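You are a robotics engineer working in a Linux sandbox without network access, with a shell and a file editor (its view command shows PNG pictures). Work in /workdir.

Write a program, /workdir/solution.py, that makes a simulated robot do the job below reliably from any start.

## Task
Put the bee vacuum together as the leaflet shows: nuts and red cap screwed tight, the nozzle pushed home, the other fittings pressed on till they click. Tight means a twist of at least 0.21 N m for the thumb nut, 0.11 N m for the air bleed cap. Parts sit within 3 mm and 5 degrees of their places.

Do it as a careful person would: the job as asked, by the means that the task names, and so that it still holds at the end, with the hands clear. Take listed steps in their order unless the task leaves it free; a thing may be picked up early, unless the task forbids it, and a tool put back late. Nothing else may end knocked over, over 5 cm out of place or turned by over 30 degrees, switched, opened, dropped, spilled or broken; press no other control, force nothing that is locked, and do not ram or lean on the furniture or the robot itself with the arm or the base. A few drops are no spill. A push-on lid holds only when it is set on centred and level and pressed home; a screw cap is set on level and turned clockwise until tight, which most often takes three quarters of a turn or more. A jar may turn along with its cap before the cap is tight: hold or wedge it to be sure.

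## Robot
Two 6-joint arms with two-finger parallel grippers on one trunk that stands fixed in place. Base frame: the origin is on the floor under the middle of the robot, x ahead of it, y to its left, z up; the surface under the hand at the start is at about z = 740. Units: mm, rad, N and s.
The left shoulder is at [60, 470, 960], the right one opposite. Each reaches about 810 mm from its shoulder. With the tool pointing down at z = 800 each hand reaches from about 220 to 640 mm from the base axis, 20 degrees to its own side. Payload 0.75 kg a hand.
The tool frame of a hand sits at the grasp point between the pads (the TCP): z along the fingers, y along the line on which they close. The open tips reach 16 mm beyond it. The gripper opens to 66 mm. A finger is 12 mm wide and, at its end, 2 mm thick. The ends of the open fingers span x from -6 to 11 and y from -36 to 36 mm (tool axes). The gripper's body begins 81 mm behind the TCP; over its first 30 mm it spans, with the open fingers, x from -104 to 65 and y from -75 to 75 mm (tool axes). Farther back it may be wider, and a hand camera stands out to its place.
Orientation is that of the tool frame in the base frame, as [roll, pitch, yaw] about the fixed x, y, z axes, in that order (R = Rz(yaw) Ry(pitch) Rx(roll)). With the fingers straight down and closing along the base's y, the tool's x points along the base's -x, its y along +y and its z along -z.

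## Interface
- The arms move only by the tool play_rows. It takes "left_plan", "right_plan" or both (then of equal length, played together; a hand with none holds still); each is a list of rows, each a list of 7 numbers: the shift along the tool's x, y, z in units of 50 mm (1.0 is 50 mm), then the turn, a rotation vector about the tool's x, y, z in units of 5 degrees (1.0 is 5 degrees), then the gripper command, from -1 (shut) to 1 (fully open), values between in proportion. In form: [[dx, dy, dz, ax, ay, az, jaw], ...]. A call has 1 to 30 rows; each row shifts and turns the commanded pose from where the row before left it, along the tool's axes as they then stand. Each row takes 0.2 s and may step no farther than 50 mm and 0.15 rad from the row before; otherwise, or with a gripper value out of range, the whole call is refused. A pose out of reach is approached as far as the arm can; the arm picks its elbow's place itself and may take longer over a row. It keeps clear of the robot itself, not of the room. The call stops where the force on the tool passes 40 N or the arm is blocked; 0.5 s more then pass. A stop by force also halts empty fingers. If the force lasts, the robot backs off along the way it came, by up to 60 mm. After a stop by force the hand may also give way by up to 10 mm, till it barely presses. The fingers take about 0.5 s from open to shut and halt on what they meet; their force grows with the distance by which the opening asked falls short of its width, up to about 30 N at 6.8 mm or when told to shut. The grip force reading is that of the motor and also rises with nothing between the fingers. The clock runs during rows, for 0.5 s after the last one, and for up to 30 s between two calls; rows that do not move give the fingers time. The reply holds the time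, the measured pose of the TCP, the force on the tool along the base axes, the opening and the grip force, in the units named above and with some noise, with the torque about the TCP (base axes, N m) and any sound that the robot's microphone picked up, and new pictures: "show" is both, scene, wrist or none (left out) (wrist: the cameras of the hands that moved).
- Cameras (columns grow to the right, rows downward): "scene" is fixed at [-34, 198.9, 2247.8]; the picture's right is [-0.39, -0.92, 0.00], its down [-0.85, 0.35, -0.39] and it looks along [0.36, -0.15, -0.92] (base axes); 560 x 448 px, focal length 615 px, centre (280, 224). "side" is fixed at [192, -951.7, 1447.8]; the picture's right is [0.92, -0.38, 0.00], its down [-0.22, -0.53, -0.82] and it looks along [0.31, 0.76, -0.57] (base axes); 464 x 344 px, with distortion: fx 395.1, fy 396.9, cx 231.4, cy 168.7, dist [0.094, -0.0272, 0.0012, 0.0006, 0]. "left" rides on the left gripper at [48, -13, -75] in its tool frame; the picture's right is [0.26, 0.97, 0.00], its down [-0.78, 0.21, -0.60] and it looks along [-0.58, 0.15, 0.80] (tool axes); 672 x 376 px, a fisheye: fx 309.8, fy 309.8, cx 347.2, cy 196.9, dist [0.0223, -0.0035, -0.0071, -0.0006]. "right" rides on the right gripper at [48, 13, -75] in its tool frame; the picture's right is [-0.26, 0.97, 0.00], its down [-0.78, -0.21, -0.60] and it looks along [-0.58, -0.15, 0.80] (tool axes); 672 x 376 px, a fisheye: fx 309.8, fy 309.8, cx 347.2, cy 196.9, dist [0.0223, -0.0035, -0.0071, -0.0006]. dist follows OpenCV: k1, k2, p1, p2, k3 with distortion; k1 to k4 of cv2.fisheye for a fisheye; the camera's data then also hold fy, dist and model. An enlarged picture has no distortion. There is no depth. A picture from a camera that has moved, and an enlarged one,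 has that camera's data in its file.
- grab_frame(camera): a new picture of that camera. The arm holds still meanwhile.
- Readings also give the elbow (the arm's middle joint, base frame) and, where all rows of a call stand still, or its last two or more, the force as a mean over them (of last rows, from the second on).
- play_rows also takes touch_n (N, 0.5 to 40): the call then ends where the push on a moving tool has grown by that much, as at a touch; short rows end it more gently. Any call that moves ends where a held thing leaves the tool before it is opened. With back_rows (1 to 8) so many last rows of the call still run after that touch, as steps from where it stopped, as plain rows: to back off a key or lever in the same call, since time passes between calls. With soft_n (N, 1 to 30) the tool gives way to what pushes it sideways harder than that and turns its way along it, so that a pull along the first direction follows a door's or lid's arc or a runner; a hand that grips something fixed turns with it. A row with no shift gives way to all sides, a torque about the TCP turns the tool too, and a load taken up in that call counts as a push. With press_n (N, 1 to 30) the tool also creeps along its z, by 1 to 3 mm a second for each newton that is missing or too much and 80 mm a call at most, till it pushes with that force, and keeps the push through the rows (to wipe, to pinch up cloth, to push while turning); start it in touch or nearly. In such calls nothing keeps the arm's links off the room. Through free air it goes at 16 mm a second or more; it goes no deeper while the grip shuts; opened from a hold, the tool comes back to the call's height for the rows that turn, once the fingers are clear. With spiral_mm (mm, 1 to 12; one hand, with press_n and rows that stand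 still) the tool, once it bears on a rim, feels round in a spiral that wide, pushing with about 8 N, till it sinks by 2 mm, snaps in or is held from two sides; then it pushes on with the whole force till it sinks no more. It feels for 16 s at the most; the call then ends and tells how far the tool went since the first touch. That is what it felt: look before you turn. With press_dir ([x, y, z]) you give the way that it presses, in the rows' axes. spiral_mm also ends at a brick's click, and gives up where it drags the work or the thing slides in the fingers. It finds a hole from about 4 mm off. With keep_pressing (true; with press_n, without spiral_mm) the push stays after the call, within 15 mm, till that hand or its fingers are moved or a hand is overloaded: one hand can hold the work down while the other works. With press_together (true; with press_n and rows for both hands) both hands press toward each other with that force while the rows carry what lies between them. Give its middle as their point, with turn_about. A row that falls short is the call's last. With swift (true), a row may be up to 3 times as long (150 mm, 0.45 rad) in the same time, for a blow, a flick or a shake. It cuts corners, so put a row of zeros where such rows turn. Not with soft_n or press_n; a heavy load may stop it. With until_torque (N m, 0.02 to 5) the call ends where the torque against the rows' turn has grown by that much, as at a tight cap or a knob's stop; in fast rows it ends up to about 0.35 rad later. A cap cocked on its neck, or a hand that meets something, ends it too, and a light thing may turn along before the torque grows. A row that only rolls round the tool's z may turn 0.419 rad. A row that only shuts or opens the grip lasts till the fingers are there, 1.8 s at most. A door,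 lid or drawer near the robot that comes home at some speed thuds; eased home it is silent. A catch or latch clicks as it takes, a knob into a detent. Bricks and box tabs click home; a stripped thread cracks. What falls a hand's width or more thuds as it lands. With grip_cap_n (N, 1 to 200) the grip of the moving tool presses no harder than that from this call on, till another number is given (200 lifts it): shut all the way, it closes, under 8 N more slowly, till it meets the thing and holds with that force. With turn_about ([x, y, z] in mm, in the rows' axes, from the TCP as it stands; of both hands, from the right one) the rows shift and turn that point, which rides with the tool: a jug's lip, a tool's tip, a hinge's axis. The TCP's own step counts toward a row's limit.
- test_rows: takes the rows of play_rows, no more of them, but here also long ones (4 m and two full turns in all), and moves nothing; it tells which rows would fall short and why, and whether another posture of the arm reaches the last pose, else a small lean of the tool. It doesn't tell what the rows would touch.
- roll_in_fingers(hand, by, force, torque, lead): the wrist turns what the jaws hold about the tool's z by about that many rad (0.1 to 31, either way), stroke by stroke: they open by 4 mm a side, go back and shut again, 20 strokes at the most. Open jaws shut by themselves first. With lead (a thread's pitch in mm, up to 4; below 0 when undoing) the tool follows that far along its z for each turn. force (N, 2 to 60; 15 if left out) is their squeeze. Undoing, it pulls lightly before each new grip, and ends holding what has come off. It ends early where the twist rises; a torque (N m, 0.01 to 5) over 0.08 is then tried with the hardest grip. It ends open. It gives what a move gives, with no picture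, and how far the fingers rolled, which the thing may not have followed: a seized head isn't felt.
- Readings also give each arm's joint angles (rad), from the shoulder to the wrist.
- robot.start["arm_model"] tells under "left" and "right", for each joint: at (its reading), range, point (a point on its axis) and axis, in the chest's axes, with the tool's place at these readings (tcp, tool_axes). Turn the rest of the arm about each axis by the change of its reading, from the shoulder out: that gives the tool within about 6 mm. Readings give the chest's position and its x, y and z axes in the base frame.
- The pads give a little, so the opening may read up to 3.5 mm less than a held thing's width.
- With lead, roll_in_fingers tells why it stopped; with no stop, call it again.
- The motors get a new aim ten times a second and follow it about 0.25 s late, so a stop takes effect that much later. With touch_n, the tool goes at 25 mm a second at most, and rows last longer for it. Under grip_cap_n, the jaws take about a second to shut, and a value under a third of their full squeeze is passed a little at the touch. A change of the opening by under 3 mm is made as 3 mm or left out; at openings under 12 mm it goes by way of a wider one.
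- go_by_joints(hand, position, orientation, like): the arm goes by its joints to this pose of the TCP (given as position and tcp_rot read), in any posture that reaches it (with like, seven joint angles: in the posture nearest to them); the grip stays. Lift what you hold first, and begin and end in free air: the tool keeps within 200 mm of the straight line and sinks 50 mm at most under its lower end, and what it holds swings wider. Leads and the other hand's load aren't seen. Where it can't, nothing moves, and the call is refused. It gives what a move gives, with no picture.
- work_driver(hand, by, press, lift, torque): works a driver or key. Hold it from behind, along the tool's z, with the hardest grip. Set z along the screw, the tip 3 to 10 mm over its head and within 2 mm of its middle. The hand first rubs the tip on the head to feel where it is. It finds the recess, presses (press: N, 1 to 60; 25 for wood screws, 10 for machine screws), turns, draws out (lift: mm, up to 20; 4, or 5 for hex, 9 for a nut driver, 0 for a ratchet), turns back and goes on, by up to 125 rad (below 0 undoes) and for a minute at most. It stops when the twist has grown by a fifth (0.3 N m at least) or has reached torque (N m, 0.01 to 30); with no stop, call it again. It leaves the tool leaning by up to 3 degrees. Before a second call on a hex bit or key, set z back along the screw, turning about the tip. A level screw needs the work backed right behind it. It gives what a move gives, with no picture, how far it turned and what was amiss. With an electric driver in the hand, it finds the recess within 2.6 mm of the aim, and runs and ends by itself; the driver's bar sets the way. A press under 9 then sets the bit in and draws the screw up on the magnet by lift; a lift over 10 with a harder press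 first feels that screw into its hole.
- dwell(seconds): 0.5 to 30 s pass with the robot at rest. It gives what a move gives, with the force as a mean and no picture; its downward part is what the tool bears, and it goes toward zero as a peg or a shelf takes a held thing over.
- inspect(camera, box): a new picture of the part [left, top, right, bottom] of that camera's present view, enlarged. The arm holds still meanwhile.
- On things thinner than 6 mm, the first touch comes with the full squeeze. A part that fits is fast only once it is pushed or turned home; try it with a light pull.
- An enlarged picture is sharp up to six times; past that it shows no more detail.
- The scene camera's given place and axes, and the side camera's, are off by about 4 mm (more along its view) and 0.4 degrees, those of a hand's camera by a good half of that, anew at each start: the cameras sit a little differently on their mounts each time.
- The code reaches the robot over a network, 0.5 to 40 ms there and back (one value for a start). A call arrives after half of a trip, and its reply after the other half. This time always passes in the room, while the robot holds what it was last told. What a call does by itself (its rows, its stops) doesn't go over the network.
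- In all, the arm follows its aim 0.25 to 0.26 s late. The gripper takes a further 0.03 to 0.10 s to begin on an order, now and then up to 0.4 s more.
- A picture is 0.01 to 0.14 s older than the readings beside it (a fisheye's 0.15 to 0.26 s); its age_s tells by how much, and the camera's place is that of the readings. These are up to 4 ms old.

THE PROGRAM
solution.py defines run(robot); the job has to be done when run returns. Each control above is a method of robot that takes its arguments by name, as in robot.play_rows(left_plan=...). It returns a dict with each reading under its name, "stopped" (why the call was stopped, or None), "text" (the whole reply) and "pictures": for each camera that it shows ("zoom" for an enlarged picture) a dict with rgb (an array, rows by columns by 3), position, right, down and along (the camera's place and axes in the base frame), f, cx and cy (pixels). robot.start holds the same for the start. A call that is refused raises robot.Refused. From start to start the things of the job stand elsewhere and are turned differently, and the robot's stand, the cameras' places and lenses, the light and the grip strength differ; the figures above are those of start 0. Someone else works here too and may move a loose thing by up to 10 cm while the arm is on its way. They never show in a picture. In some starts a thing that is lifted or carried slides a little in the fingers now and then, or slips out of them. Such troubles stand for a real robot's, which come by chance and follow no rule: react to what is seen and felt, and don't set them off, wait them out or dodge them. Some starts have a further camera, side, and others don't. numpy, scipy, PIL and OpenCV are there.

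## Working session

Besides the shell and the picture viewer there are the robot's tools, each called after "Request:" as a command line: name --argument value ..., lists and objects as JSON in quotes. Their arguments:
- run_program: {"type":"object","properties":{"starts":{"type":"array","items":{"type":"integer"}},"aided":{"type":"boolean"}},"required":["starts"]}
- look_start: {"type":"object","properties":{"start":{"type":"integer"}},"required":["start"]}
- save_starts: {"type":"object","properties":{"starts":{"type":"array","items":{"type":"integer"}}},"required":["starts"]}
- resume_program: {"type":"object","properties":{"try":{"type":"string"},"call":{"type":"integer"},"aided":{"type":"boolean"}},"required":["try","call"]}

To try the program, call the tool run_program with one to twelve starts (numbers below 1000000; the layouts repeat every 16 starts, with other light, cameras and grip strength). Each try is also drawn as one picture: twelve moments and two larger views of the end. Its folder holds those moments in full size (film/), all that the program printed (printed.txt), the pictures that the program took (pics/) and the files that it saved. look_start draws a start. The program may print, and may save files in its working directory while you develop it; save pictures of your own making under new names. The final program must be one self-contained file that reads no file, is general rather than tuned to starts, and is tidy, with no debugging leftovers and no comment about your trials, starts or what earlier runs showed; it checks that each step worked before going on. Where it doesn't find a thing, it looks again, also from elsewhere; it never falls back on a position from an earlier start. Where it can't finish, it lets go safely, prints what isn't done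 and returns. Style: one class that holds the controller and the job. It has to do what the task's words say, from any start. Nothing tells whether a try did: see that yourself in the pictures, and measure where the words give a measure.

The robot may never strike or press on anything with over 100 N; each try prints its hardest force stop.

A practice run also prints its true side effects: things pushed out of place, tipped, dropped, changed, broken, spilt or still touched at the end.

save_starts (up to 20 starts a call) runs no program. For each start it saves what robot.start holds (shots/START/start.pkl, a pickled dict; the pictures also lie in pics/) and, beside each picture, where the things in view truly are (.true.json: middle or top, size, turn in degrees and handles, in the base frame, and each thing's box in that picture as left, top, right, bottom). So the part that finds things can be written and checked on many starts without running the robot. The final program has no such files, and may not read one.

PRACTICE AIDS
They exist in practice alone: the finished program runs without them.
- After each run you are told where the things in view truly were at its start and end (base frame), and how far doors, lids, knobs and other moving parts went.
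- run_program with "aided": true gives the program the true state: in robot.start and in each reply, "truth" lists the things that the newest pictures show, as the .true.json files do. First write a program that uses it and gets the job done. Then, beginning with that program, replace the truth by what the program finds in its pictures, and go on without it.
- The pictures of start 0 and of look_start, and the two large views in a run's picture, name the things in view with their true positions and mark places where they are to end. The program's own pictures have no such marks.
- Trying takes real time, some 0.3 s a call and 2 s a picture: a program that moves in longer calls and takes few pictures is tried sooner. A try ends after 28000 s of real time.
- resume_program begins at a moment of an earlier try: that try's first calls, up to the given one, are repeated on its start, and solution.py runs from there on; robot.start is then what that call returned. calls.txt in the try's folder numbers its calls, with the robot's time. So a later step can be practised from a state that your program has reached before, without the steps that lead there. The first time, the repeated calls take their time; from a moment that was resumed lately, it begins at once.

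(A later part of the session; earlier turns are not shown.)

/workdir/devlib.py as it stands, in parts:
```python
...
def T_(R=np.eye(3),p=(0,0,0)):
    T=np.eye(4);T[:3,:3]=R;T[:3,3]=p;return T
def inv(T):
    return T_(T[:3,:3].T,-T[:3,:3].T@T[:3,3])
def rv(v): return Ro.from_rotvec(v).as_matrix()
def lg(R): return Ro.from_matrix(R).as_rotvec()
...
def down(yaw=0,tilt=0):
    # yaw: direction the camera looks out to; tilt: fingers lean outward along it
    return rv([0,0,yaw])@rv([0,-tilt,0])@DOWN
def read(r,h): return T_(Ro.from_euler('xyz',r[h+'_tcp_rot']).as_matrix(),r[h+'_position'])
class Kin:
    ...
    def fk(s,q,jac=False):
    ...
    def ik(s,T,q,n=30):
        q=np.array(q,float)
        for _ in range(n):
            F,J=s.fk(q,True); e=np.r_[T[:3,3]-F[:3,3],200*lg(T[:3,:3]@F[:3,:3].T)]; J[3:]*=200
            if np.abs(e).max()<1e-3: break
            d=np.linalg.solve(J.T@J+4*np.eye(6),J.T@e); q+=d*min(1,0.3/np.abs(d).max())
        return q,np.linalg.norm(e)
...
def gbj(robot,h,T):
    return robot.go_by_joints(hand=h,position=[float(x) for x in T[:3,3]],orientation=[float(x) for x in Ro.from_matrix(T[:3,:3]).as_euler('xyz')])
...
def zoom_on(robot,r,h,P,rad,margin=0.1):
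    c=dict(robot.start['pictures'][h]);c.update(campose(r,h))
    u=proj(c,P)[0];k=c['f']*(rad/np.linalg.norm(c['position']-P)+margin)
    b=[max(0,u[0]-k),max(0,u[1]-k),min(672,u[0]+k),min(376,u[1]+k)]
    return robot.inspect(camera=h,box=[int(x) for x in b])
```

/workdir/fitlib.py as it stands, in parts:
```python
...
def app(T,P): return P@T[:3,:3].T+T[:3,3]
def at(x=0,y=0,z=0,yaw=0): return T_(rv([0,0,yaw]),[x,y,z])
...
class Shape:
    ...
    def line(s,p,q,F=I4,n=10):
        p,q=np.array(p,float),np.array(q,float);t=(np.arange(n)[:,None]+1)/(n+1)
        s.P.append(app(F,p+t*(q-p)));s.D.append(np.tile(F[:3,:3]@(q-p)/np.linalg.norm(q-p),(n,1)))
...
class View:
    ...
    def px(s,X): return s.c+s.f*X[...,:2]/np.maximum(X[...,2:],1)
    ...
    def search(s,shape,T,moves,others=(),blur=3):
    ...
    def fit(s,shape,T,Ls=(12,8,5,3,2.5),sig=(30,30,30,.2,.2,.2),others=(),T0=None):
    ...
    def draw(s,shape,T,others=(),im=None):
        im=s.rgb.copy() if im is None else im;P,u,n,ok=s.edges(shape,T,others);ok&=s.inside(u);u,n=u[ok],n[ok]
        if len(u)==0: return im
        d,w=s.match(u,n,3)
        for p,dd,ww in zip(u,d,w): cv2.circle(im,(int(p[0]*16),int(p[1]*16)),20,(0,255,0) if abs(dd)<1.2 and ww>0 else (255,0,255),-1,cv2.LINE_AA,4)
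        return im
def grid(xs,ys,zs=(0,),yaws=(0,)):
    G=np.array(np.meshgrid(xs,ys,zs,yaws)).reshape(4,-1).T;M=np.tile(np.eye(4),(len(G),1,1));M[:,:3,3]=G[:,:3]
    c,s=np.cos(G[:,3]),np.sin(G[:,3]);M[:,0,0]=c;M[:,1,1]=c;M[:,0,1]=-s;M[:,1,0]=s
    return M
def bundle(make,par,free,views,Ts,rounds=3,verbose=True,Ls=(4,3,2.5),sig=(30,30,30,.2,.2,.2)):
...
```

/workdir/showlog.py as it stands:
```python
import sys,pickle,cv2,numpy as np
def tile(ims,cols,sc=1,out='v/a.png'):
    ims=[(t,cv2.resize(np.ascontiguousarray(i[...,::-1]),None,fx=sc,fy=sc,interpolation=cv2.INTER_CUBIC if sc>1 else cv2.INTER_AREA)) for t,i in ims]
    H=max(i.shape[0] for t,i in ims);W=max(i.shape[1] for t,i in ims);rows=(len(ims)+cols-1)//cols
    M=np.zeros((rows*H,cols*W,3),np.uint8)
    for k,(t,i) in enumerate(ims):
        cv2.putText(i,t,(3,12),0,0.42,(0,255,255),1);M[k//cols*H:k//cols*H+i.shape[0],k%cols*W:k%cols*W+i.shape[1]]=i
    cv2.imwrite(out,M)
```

```bash
cd /workdir; cat > an_err2.py <<'E'
from fitlib import *; from devlib import *
from scipy.optimize import least_squares
np.set_printoptions(precision=2,suppress=True,linewidth=170)
def X(v): return T_(rv(v[3:]),v[:3])
for s in(0,7,12,20):
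    D=pickle.load(open(f'err{s}.pkl','rb'));am=pickle.load(open(f'runs/005_start{s}/log.pkl','rb'))[2];K=Kin(am['right'])
    c=np.mean([d[2][:3,3] for d in D],0);c[2]=740
    def res(x,mode):
        out=[]
        for q,Tr,Tt,qt,qc,M in D:
            Wd=at(*c)@at(x[12],x[13],0,x[14])@at(*-c)
            if mode==0: P=K.fk(q+x[:6])
            elif mode==1: P=T_(rv(x[3:6])@Tr[:3,:3],Tr[:3,3]+x[:3]*100)
            elif mode==2: P=K.fk(q+x[:6]+x[15:21]*(qc-q))
            E=inv(P@X(x[6:12]))@Wd@Tt
            out.append(np.r_[E[:3,3],np.degrees(lg(E[:3,:3]))*3])
        return np.r_[np.ravel(out),x[12:14]/0.7*.3,np.degrees(x[14])/0.3*.3,x[15:]*.01]
    for mode in(0,1,2):
        r=least_squares(res,np.zeros(21),args=(mode,));R=r.fun[:6*len(D)].reshape(-1,6);R[:,3:]/=3
        print(s,mode,'dq',np.degrees(r.x[:6]),'mount',r.x[6:9],np.degrees(r.x[9:12]),'obj',r.x[12:14],'rms',R.std(0),r.x[15:] if mode==2 else '')
E
python3 an_err2.py; python3 - <<'E'
import pickle,numpy as np
from showlog import *
ims=[]
for s in (0,1,2,3,4,5):
    c=pickle.load(open(f'shots/{s}/start.pkl','rb'))['pictures']['right'];print(s,c['f'],c['cx'],c['cy'],c['dist'])
tile([(f'{s}{h}',pickle.load(open(f'shots/{s}/start.pkl','rb'))['pictures'][h]['rgb']) for s in range(16) for h in('left','right')],6,0.46)
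E
```

```text
0 0 dq [ 0.54  0.12 -0.25 -1.38  0.72 -4.71] mount [ 1.21  1.56 -0.15] [ 0.21 -0.04  5.68] obj [-1.91 -1.57] rms [0.29 0.16 0.23 0.04 0.1  0.02] 
0 1 dq [ 0.88  0.03  1.42 -1.44 -0.03  2.08] mount [1.23 1.33 1.59] [ 0.1  -0.07  1.86] obj [-0.  0.] rms [0.36 0.47 0.52 0.11 0.11 0.09] 
0 2 dq [ 0.54  0.1  -0.27 -1.38  0.73 25.58] mount [ 1.82  0.76 -0.1 ] [  0.17  -0.09 -24.61] obj [-1.92 -1.56] rms [0.27 0.17 0.23 0.04 0.09 0.03] [-0.06 -0.02 -0.03 -0.09 -0.02 -0.02]
7 0 dq [  1.6    0.08  -0.02  -3.91   0.51 -18.64] mount [ 1.13  1.56 -4.92] [-0.37  0.04 17.89] obj [-2.07 -1.21] rms [0.45 0.35 0.29 0.09 0.15 0.02] 
7 1 dq [ 1.42 -1.82  2.45 -3.65 -0.65  6.75] mount [ 1.55  0.68 -0.92] [-0.67  0.11  1.93] obj [ 0. -0.] rms [0.8  1.32 1.18 0.37 0.28 0.21] 
7 2 dq [ 1.6  -0.   -0.05 -3.91  0.52 -5.46] mount [ 1.48  1.3  -4.88] [-0.36  0.09  4.7 ] obj [-2.22 -1.26] rms [0.39 0.34 0.28 0.09 0.15 0.02] [ 0.02 -0.09 -0.11 -0.18 -0.07 -0.04]
12 0 dq [-1.97  0.04 -0.3   4.07  0.96 23.02] mount [ 4.96  2.09 -3.02] [ -0.    -0.16 -22.89] obj [-0.26  0.92] rms [0.28 0.21 0.6  0.09 0.12 0.03] 
12 1 dq [-1.11  0.27  1.87  3.07  2.46 -6.12] mount [ 3.88  4.15 -1.4 ] [ 0.36 -0.28 -2.4 ] obj [-0. -0.] rms [0.82 1.21 1.17 0.31 0.25 0.21] 
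12 2 dq [-1.97 -0.02 -0.28  4.07  0.95 11.35] mount [ 4.49  3.05 -3.07] [  0.02  -0.16 -11.22] obj [-0.49  0.82] rms [0.26 0.21 0.6  0.08 0.12 0.03] [-0.07 -0.03 -0.08 -0.13  0.08 -0.04]
20 0 dq [ -1.4   -0.37   0.51   3.37  -1.37 -16.72] mount [-0.32 -0.76  5.7 ] [-0.27  0.06 20.24] obj [1.88 1.29] rms [0.25 0.18 0.27 0.04 0.07 0.03] 
20 1 dq [-0.35  1.16 -1.57  3.39 -0.11 -5.39] mount [-0.33 -0.24  3.27] [-0.    0.12  1.2 ] obj [0. 0.] rms [0.67 1.11 1.   0.29 0.28 0.2 ] 
20 2 dq [-1.4  -0.39  0.54  3.37 -1.41 -6.83] mount [-0.41 -0.67  5.56] [-0.27  0.08 10.34] obj [1.77 1.24] rms [0.25 0.18 0.26 0.04 0.07 0.02] [-0.01 -0.01 -0.03  0.04  0.02 -0.05]
0 309.8 347.2 196.9 [ 0.0223 -0.0035 -0.0071 -0.0006]
1 309.8 347.2 196.9 [ 0.0223 -0.0035 -0.0071 -0.0006]
2 309.8 347.2 196.9 [ 0.0223 -0.0035 -0.0071 -0.0006]
3 309.8 347.2 196.9 [ 0.0223 -0.0035 -0.0071 -0.0006]
4 309.8 347.2 196.9 [ 0.0223 -0.0035 -0.0071 -0.0006]
5 309.8 347.2 196.9 [ 0.0223 -0.0035 -0.0071 -0.0006]
```

View /workdir/v/a.png

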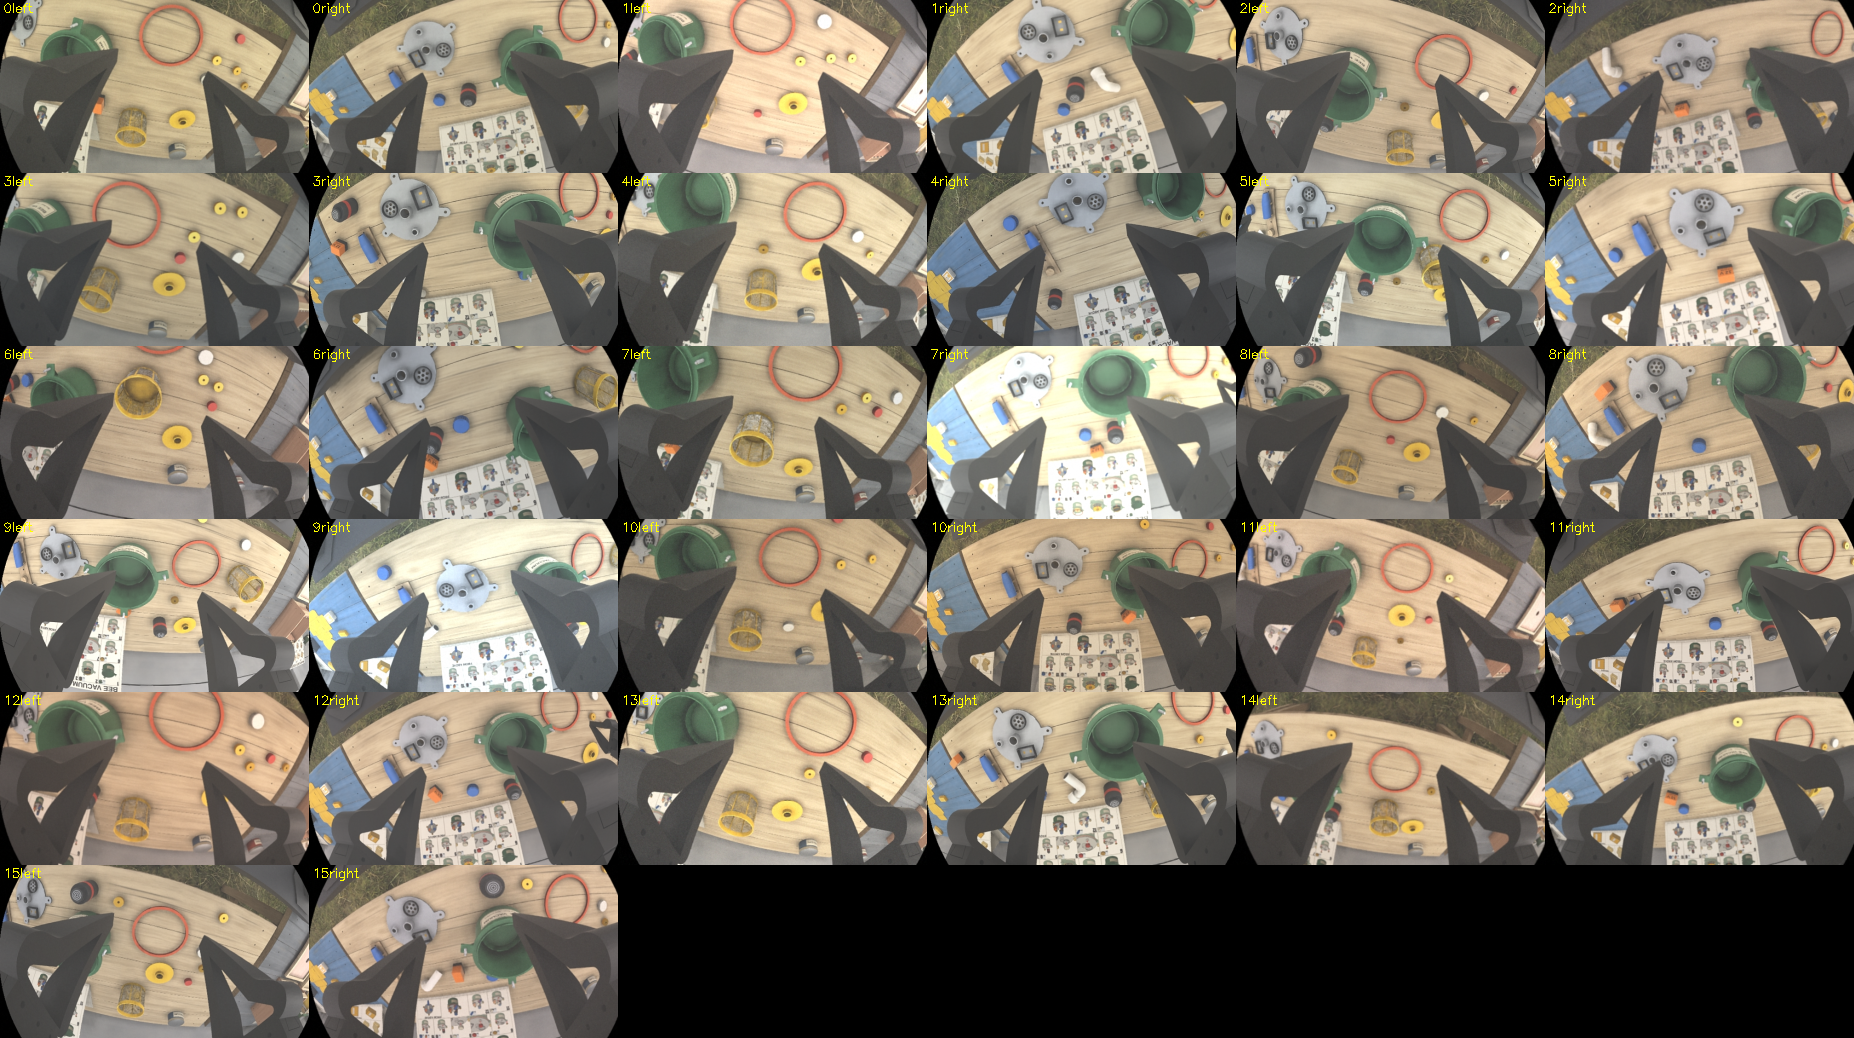

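```bash
cd /workdir
cat > solution.py <<'E'
import sys; sys.path.insert(0,'/workdir')
from devlib import *
def run(robot):
    s=robot.start; rng=np.random.default_rng(1)
    tr={}
    for t in s['truth']: tr.setdefault(t['name'],t)
    log=[]
    def keep(tag,rr,r,h):
        p=list(rr['pictures'].values())[0]; log.append(dict(tag=tag,h=h,pic=p,r={k:v for k,v in r.items() if k not in('pictures','text','truth')}))
    HOME={'left':T_(down(0.3),[300,560,1050]),'right':T_(down(-0.3),[300,-560,1050])}
    for h in HOME: gbj(robot,h,HOME[h])
    for h,sg in(('left',1),('right',-1)):
        sh=np.array([60,470.*sg]); K=Kin(s['arm_model'][h])
        gbj(robot,h,T_(down(-0.6*sg),[400,280*sg,900]))
        for j in(1,0,-1):
            r=robot.play_rows(**{h+'_plan':[[0]*6+[j]]*4}); print(r[h+'_width'],r[h+'_grip_force'])
            keep('finger',robot.inspect(camera=h,box=[187,36,507,356]),r,h)
        robot.play_rows(**{h+'_plan':[[0]*6+[1]]})
        for name,t in tr.items():
            P=np.array(t['centre'])
            if 'plate' in name or 'can' in name or P[1]*sg<0: continue
            k=0;rad=max(t['size'])*0.6
            for it in range(300):
                az=np.arctan2(*(P[:2]-sh)[::-1])
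                yaw=az+rng.uniform(-1.6,1.6); tilt=rng.uniform(0,0.7) if k%2 else 0
                R=down(yaw,tilt); d=rng.uniform(60,110)+rad
                p=P-R@np.array([-rng.uniform(0,0.5*d),0,d]);T=T_(R,p)
                q,e=K.ik(T,[az*-sg,0,1.5,0,1.5,(az-yaw)*-sg])
                can=np.array(tr['vacuum can']['centre'])
                if e>1 or p[2]<865 or np.hypot(*(p[:2]-sh))<220 or p[0]>620 or min(np.hypot(*(x[:2]-can[:2])) for x in(p,p-120*R[:,2]))<170: continue
                try: gbj(robot,h,T_(R,p+[0,0,70]));r=gbj(robot,h,T)
                except robot.Refused as e: continue
                k+=1
                keep(name,zoom_on(robot,r,h,P,rad),r,h)
                robot.play_rows(**{h+'_plan':[list(R.T@[0,0,0.8])+[0,0,0,1]]*2})
                if k==4: break
        gbj(robot,h,HOME[h])
    pickle.dump((log,tr,s['arm_model']),open('log.pkl','wb'))
E
```

```text
(no output)
```

Request:
run_program --starts '[6,7,13]' --aided true

```text
start 6: the program ran to its end; ended at 182 s after 196 calls; force stops 0; side effects: none; picture: runs/006_start6/film.png
truly, at the start (base frame, mm): vacuum can middle [472.0, 0.0, 808.0], turned 92.0 degrees; mesh catch cage middle [429.0, 201.0, 790.0], turned -70.0 degrees; seal ring middle [255.0, 203.0, 744.0], turned -172.0 degrees; vacuum top plate middle [291.0, -288.0, 753.0], turned -89.0 degrees; fan filter middle [307.0, 335.0, 749.0], turned -96.0 degrees; suction nozzle middle [350.0, -434.0, 765.0], turned -90.0 degrees; catch cage top middle [574.0, 350.0, 751.0], turned 57.0 degrees; thumb nut middle [292.0, -5.0, 748.0], turned 57.0 degrees; thumb nut middle [369.0, 402.0, 748.0], turned 30.0 degrees; thumb nut middle [365.0, 352.0, 748.0], turned 97.0 degrees; air bleed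 cap middle [432.0, 411.0, 748.0], turned 140.0 degrees; fan motor middle [473.0, -287.0, 777.0], turned -133.0 degrees; exhaust muffler middle [461.0, -199.0, 753.0], turned -5.0 degrees; battery pack middle [553.0, -339.0, 765.0], turned -65.0 degrees; inlet elbow middle [476.0, -566.0, 761.0], turned -46.0 degrees
truly, at the end (base frame, mm): vacuum can middle [472.0, 0.0, 808.0], turned 92.0 degrees; mesh catch cage middle [429.0, 201.0, 790.0], turned -70.0 degrees; seal ring middle [255.0, 203.0, 744.0], turned -172.0 degrees; vacuum top plate middle [291.0, -288.0, 753.0], turned -89.0 degrees; fan filter middle [307.0, 335.0, 749.0], turned -96.0 degrees; suction nozzle middle [350.0, -434.0, 765.0], turned -90.0 degrees; catch cage top middle [574.0, 350.0, 751.0], turned 57.0 degrees; thumb nut middle [292.0, -5.0, 748.0], turned 57.0 degrees; thumb nut middle [369.0, 402.0, 748.0], turned 30.0 degrees; thumb nut middle [365.0, 352.0, 748.0], turned 97.0 degrees; air bleed cap middle [432.0, 411.0, 748.0], turned 140.0 degrees; fan motor middle [473.0, -287.0, 777.0], turned -133.0 degrees; exhaust muffler middle [461.0, -199.0, 753.0], turned -5.0 degrees; battery pack middle [553.0, -339.0, 765.0], turned -65.0 degrees; inlet elbow middle [476.0, -566.0, 761.0], turned -46.0 degrees
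66.1 0.1
33.1 0.0
0.0 25.1
66.1 0.0
33.1 0.2
0.0 25.4

start 7: the program ran to its end; ended at 176 s after 237 calls; force stops 0; side effects: none; picture: runs/006_start7/film.png
truly, at the start (base frame, mm): vacuum can middle [387.0, -129.0, 808.0], turned -86.0 degrees; mesh catch cage middle [519.0, 63.0, 790.0], turned -98.0 degrees; seal ring middle [329.0, 141.0, 744.0], turned -86.0 degrees; vacuum top plate middle [334.0, -382.0, 753.0], turned -91.0 degrees; fan filter middle [303.0, 422.0, 749.0], turned 35.0 degrees; suction nozzle middle [400.0, -534.0, 765.0], turned -90.0 degrees; catch cage top middle [647.0, 229.0, 751.0], turned -21.0 degrees; thumb nut middle [345.0, 316.0, 748.0], turned -141.0 degrees; thumb nut middle [398.0, 261.0, 748.0], turned 79.0 degrees; thumb nut middle [500.0, 362.0, 748.0], turned -95.0 degrees; air bleed cap middle [370.0, 381.0, 748.0], turned -101.0 degrees; fan motor middle [568.0, -143.0, 777.0], turned -136.0 degrees; exhaust muffler middle [574.0, -251.0, 753.0], turned 120.0 degrees; battery pack middle [649.0, -221.0, 765.0], turned 15.0 degrees; inlet elbow middle [618.0, -601.0, 761.0], turned -23.0 degrees
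truly, at the end (base frame, mm): vacuum can middle [387.0, -129.0, 808.0], turned -86.0 degrees; mesh catch cage middle [519.0, 63.0, 790.0], turned -98.0 degrees; seal ring middle [329.0, 141.0, 744.0], turned -86.0 degrees; vacuum top plate middle [334.0, -382.0, 753.0], turned -91.0 degrees; fan filter middle [303.0, 422.0, 749.0], turned 35.0 degrees; suction nozzle middle [400.0, -534.0, 765.0], turned -90.0 degrees; catch cage top middle [647.0, 229.0, 751.0], turned -21.0 degrees; thumb nut middle [345.0, 316.0, 748.0], turned -141.0 degrees; thumb nut middle [398.0, 261.0, 748.0], turned 79.0 degrees; thumb nut middle [500.0, 362.0, 748.0], turned -95.0 degrees; air bleed cap middle [370.0, 381.0, 748.0], turned -101.0 degrees; fan motor middle [568.0, -143.0, 777.0], turned -136.0 degrees; exhaust muffler middle [574.0, -251.0, 753.0], turned 120.0 degrees; battery pack middle [649.0, -221.0, 765.0], turned 15.0 degrees; inlet elbow middle [618.0, -601.0, 761.0], turned -23.0 degrees
65.9 0.1
33.1 0.1
0.0 19.7
65.9 0.1
33.1 0.1
0.0 19.9

start 13: the program ran to its end; ended at 157 s after 168 calls; force stops 0; side effects: none; picture: runs/006_start13/film.png
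truly, at the start (base frame, mm): vacuum can middle [409.0, -70.0, 808.0], turned -69.0 degrees; mesh catch cage middle [629.0, 52.0, 790.0], turned -113.0 degrees; seal ring middle [324.0, 178.0, 744.0], turned -81.0 degrees; vacuum top plate middle [347.0, -331.0, 753.0], turned -5.0 degrees; fan filter middle [526.0, 351.0, 749.0], turned -157.0 degrees; suction nozzle middle [400.0, -484.0, 765.0], turned -90.0 degrees; catch cage top middle [613.0, 198.0, 751.0], turned -73.0 degrees; thumb nut middle [243.0, -64.0, 748.0], turned 130.0 degrees; thumb nut middle [454.0, 201.0, 748.0], turned -158.0 degrees; thumb nut middle [448.0, 405.0, 748.0], turned 73.0 degrees; air bleed cap middle [354.0, 332.0, 748.0], turned 166.0 degrees; fan motor middle [590.0, -111.0, 777.0], turned 145.0 degrees; exhaust muffler middle [558.0, -356.0, 753.0], turned 136.0 degrees; battery pack middle [324.0, -618.0, 765.0], turned 14.0 degrees; inlet elbow middle [551.0, -233.0, 757.0], turned 121.0 degrees
truly, at the end (base frame, mm): vacuum can middle [409.0, -70.0, 808.0], turned -69.0 degrees; mesh catch cage middle [629.0, 52.0, 790.0], turned -113.0 degrees; seal ring middle [324.0, 178.0, 744.0], turned -81.0 degrees; vacuum top plate middle [347.0, -331.0, 753.0], turned -5.0 degrees; fan filter middle [526.0, 351.0, 749.0], turned -157.0 degrees; suction nozzle middle [400.0, -484.0, 765.0], turned -90.0 degrees; catch cage top middle [613.0, 198.0, 751.0], turned -73.0 degrees; thumb nut middle [243.0, -64.0, 748.0], turned 130.0 degrees; thumb nut middle [454.0, 201.0, 748.0], turned -158.0 degrees; thumb nut middle [448.0, 405.0, 748.0], turned 73.0 degrees; air bleed cap middle [354.0, 332.0, 748.0], turned 166.0 degrees; fan motor middle [590.0, -111.0, 777.0],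 turned 145.0 degrees; exhaust muffler middle [558.0, -356.0, 753.0], turned 136.0 degrees; battery pack middle [324.0, -618.0, 765.0], turned 14.0 degrees; inlet elbow middle [551.0, -233.0, 757.0], turned 121.0 degrees
66.0 0.0
33.0 0.0
0.0 24.6
66.0 0.0
33.0 0.2
0.0 25.1
```

```bash
cd /workdir; cat runs/006_start6/printed.txt; python3 - <<'E'
from showlog import *
ims=[]
for s in(6,13):
    log=pickle.load(open(f'runs/006_start{s}/log.pkl','rb'))[0]
    print([l['tag'] for l in log])
    ims+=[(l['h']+str(l['r'][l['h']+'_width']),l['pic']['rgb']) for l in log if l['tag']=='finger' and l['h']=='right']
tile(ims[:3],3,0.9)
log=pickle.load(open(f'runs/006_start7/log.pkl','rb'))[0]+log
seen={};ims=[]
for l in log:
    seen[l['tag']]=seen.get(l['tag'],0)+1
    if l['tag']!='finger' and seen[l['tag']] in(2,5): ims.append((l['tag'],l['pic']['rgb']))
tile(ims,6,0.45,'v/b.png')
E
```

```text
66.1 0.1
33.1 0.0
0.0 25.1
66.1 0.0
33.1 0.2
0.0 25.4
['finger', 'finger', 'finger', 'mesh catch cage', 'mesh catch cage', 'mesh catch cage', 'mesh catch cage', 'seal ring', 'seal ring', 'seal ring', 'seal ring', 'fan filter', 'fan filter', 'fan filter', 'fan filter', 'catch cage top', 'catch cage top', 'catch cage top', 'catch cage top', 'air bleed cap', 'air bleed cap', 'air bleed cap', 'air bleed cap', 'finger', 'finger', 'finger', 'suction nozzle', 'suction nozzle', 'suction nozzle', 'suction nozzle', 'thumb nut', 'thumb nut', 'thumb nut', 'thumb nut', 'fan motor', 'fan motor', 'fan motor', 'fan motor', 'exhaust muffler', 'exhaust muffler', 'exhaust muffler', 'exhaust muffler', 'battery pack', 'battery pack', 'battery pack', 'battery pack', 'inlet elbow', 'inlet elbow', 'inlet elbow', 'inlet elbow']
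['finger', 'finger', 'finger', 'seal ring', 'seal ring', 'seal ring', 'seal ring', 'fan filter', 'fan filter', 'fan filter', 'fan filter', 'catch cage top', 'catch cage top', 'catch cage top', 'catch cage top', 'air bleed cap', 'air bleed cap', 'air bleed cap', 'air bleed cap', 'finger', 'finger', 'finger', 'suction nozzle', 'suction nozzle', 'suction nozzle', 'suction nozzle', 'thumb nut', 'thumb nut', 'thumb nut', 'thumb nut', 'exhaust muffler', 'exhaust muffler', 'exhaust muffler', 'exhaust muffler', 'battery pack', 'battery pack', 'battery pack', 'battery pack', 'inlet elbow', 'inlet elbow', 'inlet elbow', 'inlet elbow']
```

View /workdir/v/a.png

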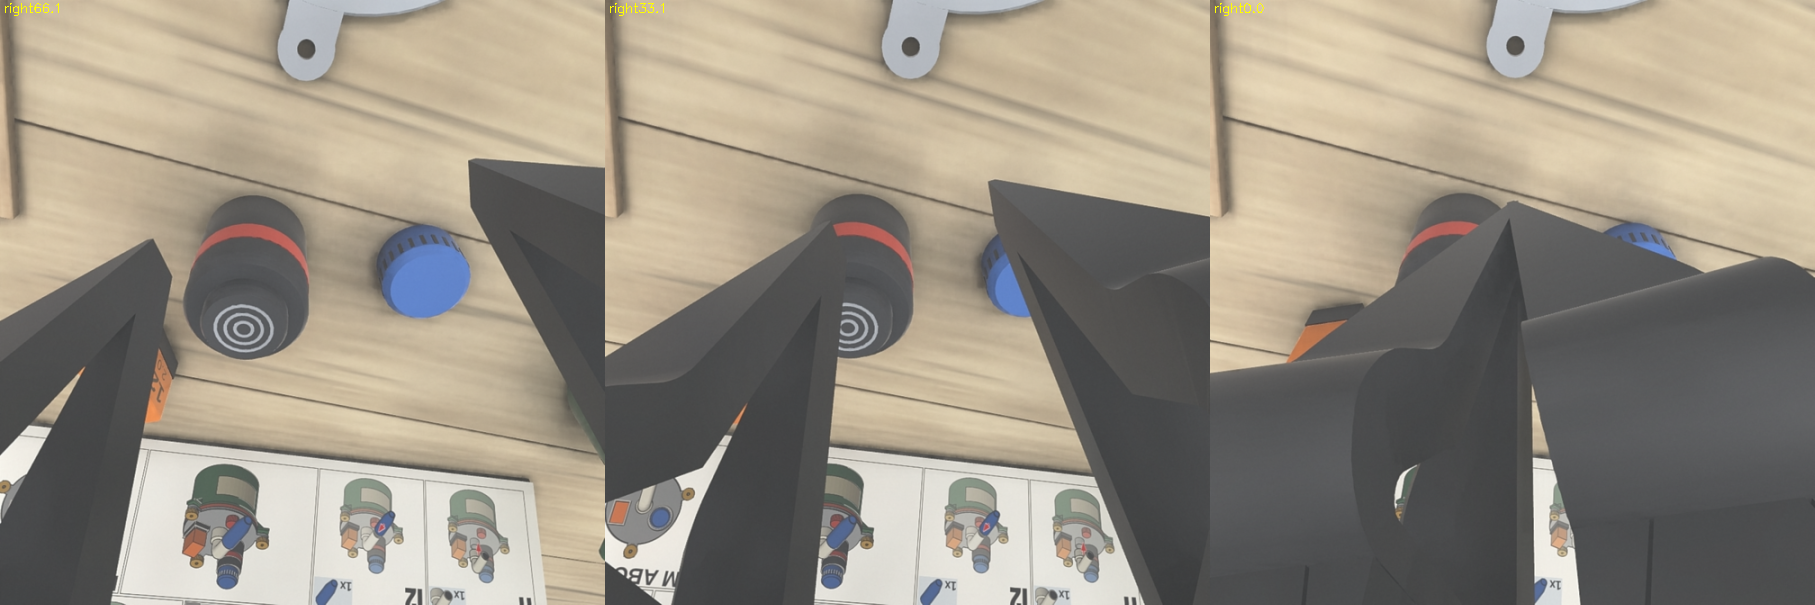

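View /workdir/v/b.png

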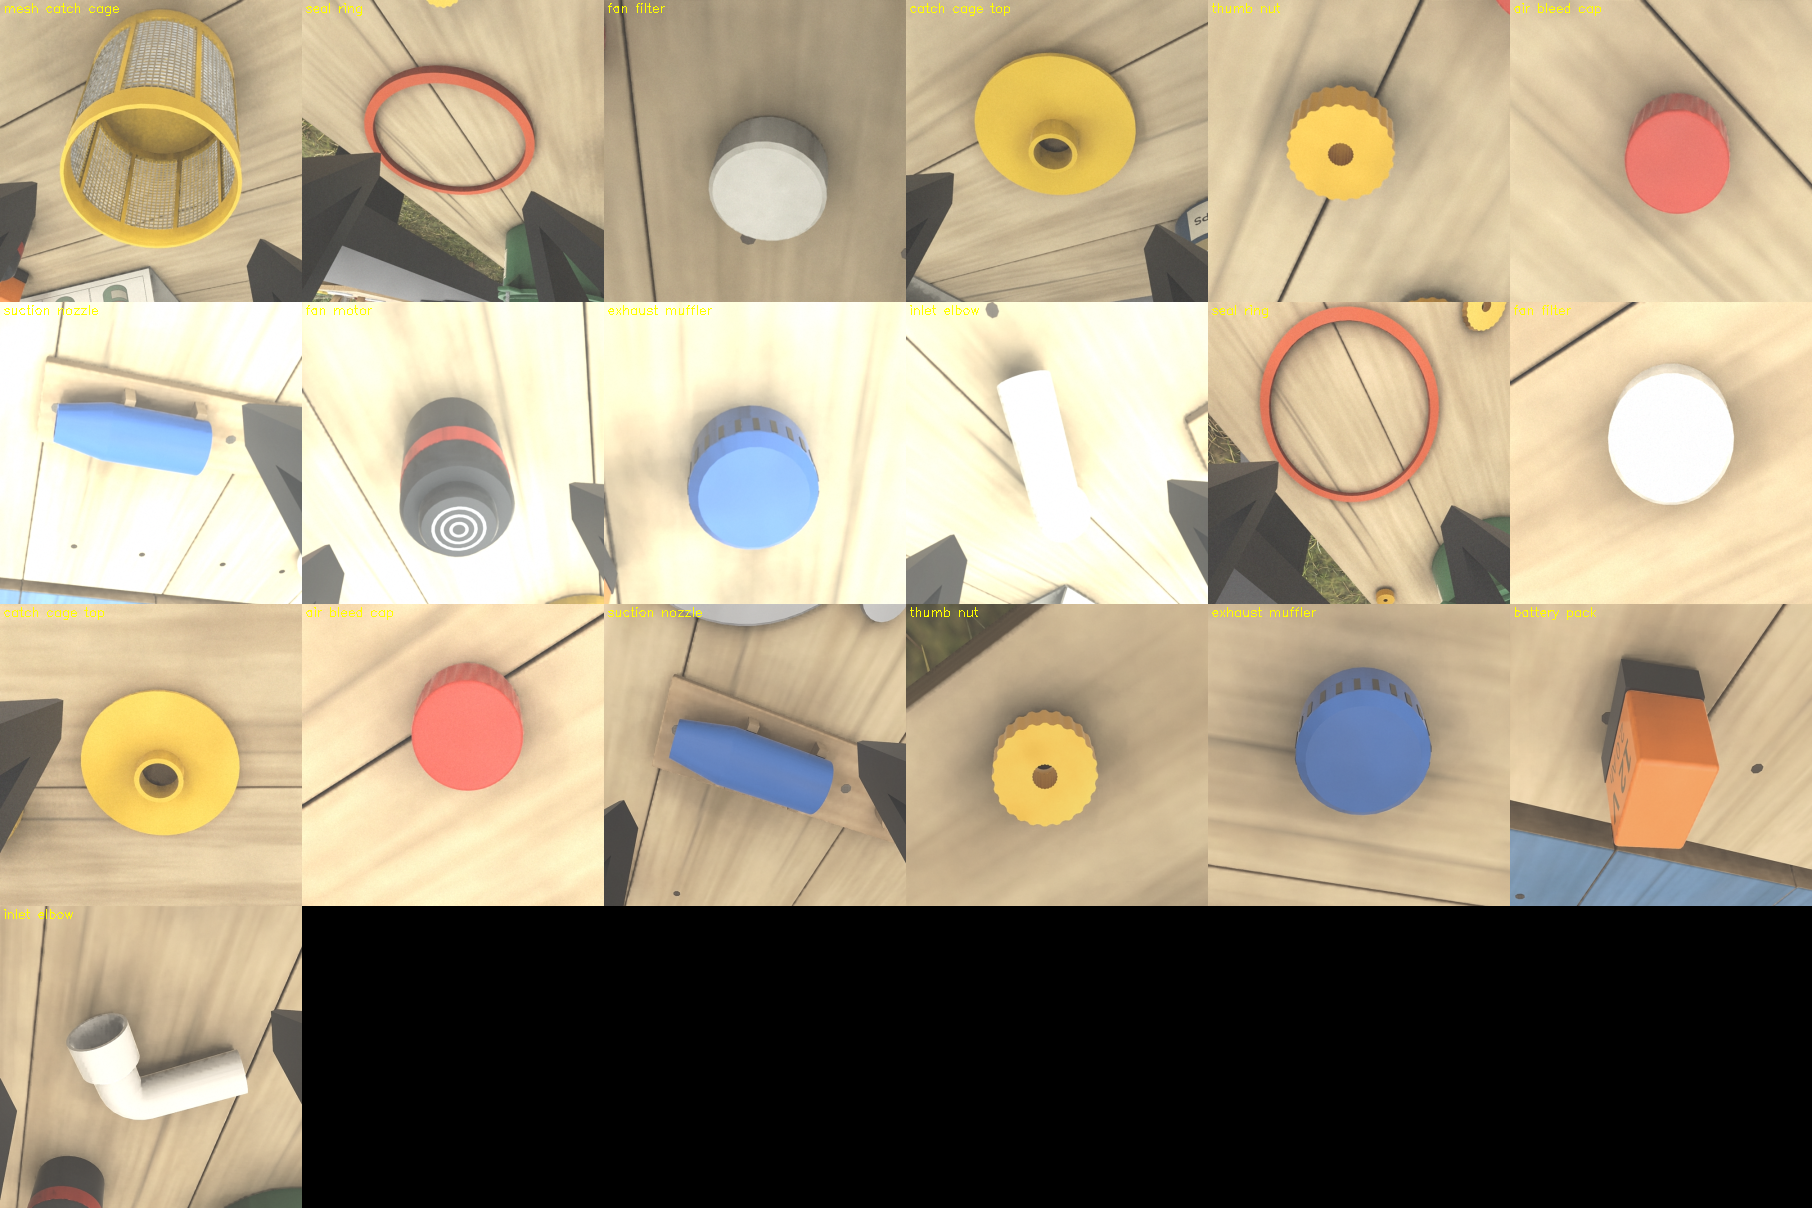

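```bash
cd /workdir; cat > m_finger.py <<'E'
from fitlib import *; from showlog import *; from devlib import *
np.set_printoptions(precision=2,suppress=True,linewidth=170)
def fing(p,w=66):
    s=Shape();zt=16
    for sg in(1,-1):
        y=sg*w/2
        s.line((p['x1'],y,zt),(p['x2'],y,zt),n=8)
        s.line((p['x2'],y,zt),(p['x2']-p['s2']*30,y,zt-30),n=20)
        s.line((p['x1'],y+sg*p['t0'],zt),(p['x1']+p['s1']*25,y+sg*(p['t0']+p['k']*25),zt-25),n=20)
        s.line((p['x1'],y,zt),(p['x1'],y+sg*p['t0'],zt),n=3)
    return s
par=dict(x1=5,x2=-5,s2=0.25,s1=0.25,t0=1.2,k=0.5)
if __name__=='__main__':
    from scipy.optimize import least_squares
    log=pickle.load(open('runs/006_start6/log.pkl','rb'))[0]
    L=[l for l in log if l['tag']=='finger' and l['h']=='right']
    # hand-picked points to start from
    pts={0:dict(a=[(469,159),(153,239)],b=[(471,206),(171,276)],e2=[(604,448),(112,604)],e1=[(604,168),(0,352)]),1:dict(a=[(384,181),(228,222)],e2=[(552,604),(198,604)],e1=[(604,216),(0,358)])}
    def res(x):
        p=dict(zip(par,x[:6]));o=[]
        for i,d in pts.items():
            v=View(L[i]['pic']);T=inv(v.T)@read(L[i]['r'],'right')@T_(p=[x[6],x[7],x[8]]);w=L[i]['r']['right_width']
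            for j,sg in enumerate((1,-1)):
                y=sg*w/2;U=v.px(app(T,np.array([(p['x1'],y,16),(p['x2'],y,16),(p['x2']-p['s2']*30,y,-14),(p['x1'],y+sg*p['t0'],16),(p['x1']+p['s1']*25,y+sg*(p['t0']+p['k']*25),-9)])))
                o+=list(U[0]-np.array(d['a'][j])/.9)
                if 'b' in d: o+=list(U[1]-np.array(d['b'][j])/.9)
                for k,a,b in(('e2',1,2),('e1',3,4)):
                    t=U[b]-U[a];t/=np.linalg.norm(t);q=np.array(d[k][j])/.9-U[a];o.append(t[0]*q[1]-t[1]*q[0])
        return np.r_[o,x[6:]*.3,x[4]-1.2]
    r=least_squares(res,np.r_[list(par.values()),0,0,0]);print(r.x,abs(r.fun).max());par=dict(zip(par,r.x[:6]))
    data=[]
    for s in(6,7,13):
        for l in pickle.load(open(f'runs/006_start{s}/log.pkl','rb'))[0]:
            if l['tag']=='finger' and l['r'][l['h']+'_width']>20: data.append((s,l))
    g=np.arange(-7,7.1,1)
    views=[];Ts=[]
    for s,l in data:
        v=View(l['pic']);w=l['r'][l['h']+'_width']
        if w<60: continue
        T0=inv(v.T)@read(l['r'],l['h']);T,_=v.search(fing(par),T0,grid(g,g,g[::2]));T,q,m=v.fit(fing(par),T,sig=(5,5,5,.004,.004,.004),T0=T0)
        views.append(v);Ts.append(T)
    par,Ts,Q=bundle(fing,par,['x2','s2','k','t0'],views,Ts,3,sig=(5,5,5,.001,.001,.001));print(par)
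    ims=[]
    def show(tag,l,h):
        v=View(l['pic']);w=l['r'][h+'_width'];sh=fing(par,w)
        T0=inv(v.T)@read(l['r'],h);T,_=v.search(sh,T0,grid(g,g,g[::2]));T,q,m=v.fit(sh,T,sig=(5,5,5,.004,.004,.004),T0=T0)
        E=inv(T0)@T;print(tag,h,w,'%.2f'%q,E[:3,3],np.degrees(lg(E[:3,:3])),'cam in tool',inv(T)[:3,3]);ims.append((str(tag),v.draw(sh,T)))
    for s,l in data: show(s,l,l['h'])
    for s in(0,7,12,20):
        log=pickle.load(open(f'runs/005_start{s}/log.pkl','rb'))[0]
        for i in(34,37): show(s,log[i],'right')
    tile([ims[0],ims[1],ims[-1]],3,0.7)
E
python3 m_finger.py
```

```text
[ 6.5  -3.42  0.11 -0.03 -2.54  1.14  0.01  4.4  -0.1 ] 34.467958433092036
q [0.44 0.45 0.48 0.57] {'x2': -4.72, 's2': 0.12, 'k': 1.19, 't0': -3.6}
{'x1': np.float64(6.499128965905116), 'x2': np.float64(-4.718980297698302), 's2': np.float64(0.11760755755897234), 's1': np.float64(-0.02893658016918948), 't0': np.float64(-3.596715158769708), 'k': np.float64(1.1866530134018172)}
6 left 66.1 0.62 [ 4.85 -1.34 -1.  ] [-0.   -0.03  0.05] cam in tool [ 41.51 -11.64 -72.8 ]
6 left 33.1 0.61 [ 4.64 -1.8  -0.09] [-0.06 -0.   -0.08] cam in tool [ 41.96 -11.07 -73.89]
6 right 66.1 0.62 [1.64 2.9  0.36] [-0.01 -0.03  0.09] cam in tool [ 45.43  10.78 -75.39]
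6 right 33.1 0.48 [1.06 2.65 1.74] [ 0.04  0.02 -0.02] cam in tool [ 45.76  10.72 -76.44]
7 left 65.9 0.60 [ 0.57 -2.75  5.86] [-0.02 -0.03 -0.07] cam in tool [ 46.54 -10.69 -79.89]
7 left 33.1 0.57 [ 1.1  -2.61  4.8 ] [-0.09  0.02  0.02] cam in tool [ 46.49 -10.64 -78.9 ]
7 right 65.9 0.53 [ 0.7  -1.14  4.7 ] [ 0.07 -0.02 -0.03] cam in tool [ 45.61  13.98 -79.57]
7 right 33.1 0.48 [ 1.12 -0.77  3.94] [ 0.04 -0.02  0.05] cam in tool [ 45.35  13.37 -78.71]
13 left 66.0 0.54 [4.36 0.15 0.28] [-0.01 -0.01 -0.06] cam in tool [ 42.16 -12.63 -74.52]
13 left 33.0 0.48 [ 4.1  -0.06  1.23] [-0.02 -0.02 -0.07] cam in tool [ 42.33 -12.45 -75.64]
13 right 66.0 0.57 [2.73 2.9  1.16] [-0.05 -0.01  0.1 ] cam in tool [ 45.02  10.62 -75.91]
13 right 33.0 0.63 [2.69 3.06 1.22] [ 0.08  0.   -0.02] cam in tool [ 45.07  10.52 -75.91]
0 right 66.0 0.52 [ 2.12 -0.09  2.96] [0.02 0.03 0.06] cam in tool [ 46.29  13.47 -77.39]
0 right 66.0 0.50 [ 2.19 -2.03  1.79] [ 0.04 -0.01  0.04] cam in tool [ 45.87  13.61 -76.31]
7 right 65.9 0.49 [ 1.87 -0.07  4.19] [0.01 0.01 0.03] cam in tool [ 45.78  13.85 -78.82]
7 right 65.9 0.45 [ 1.57 -0.27  3.9 ] [0.02 0.01 0.04] cam in tool [ 45.7   13.68 -79.09]
12 right 66.0 0.44 [-2.23 -3.27  5.16] [-0.02 -0.03  0.17] cam in tool [ 48.6   15.75 -79.96]
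12 right 66.0 0.49 [-1.05 -4.36  2.76] [ 0.03 -0.04  0.05] cam in tool [ 47.71  16.1  -77.67]
20 right 66.1 0.64 [ 3.28  2.   -4.57] [ 0.01 -0.02  0.1 ] cam in tool [ 43.94  11.75 -70.16]
20 right 66.1 0.53 [ 2.33  1.56 -3.59] [-0.   -0.03  0.1 ] cam in tool [ 44.12  11.52 -71.08]
```

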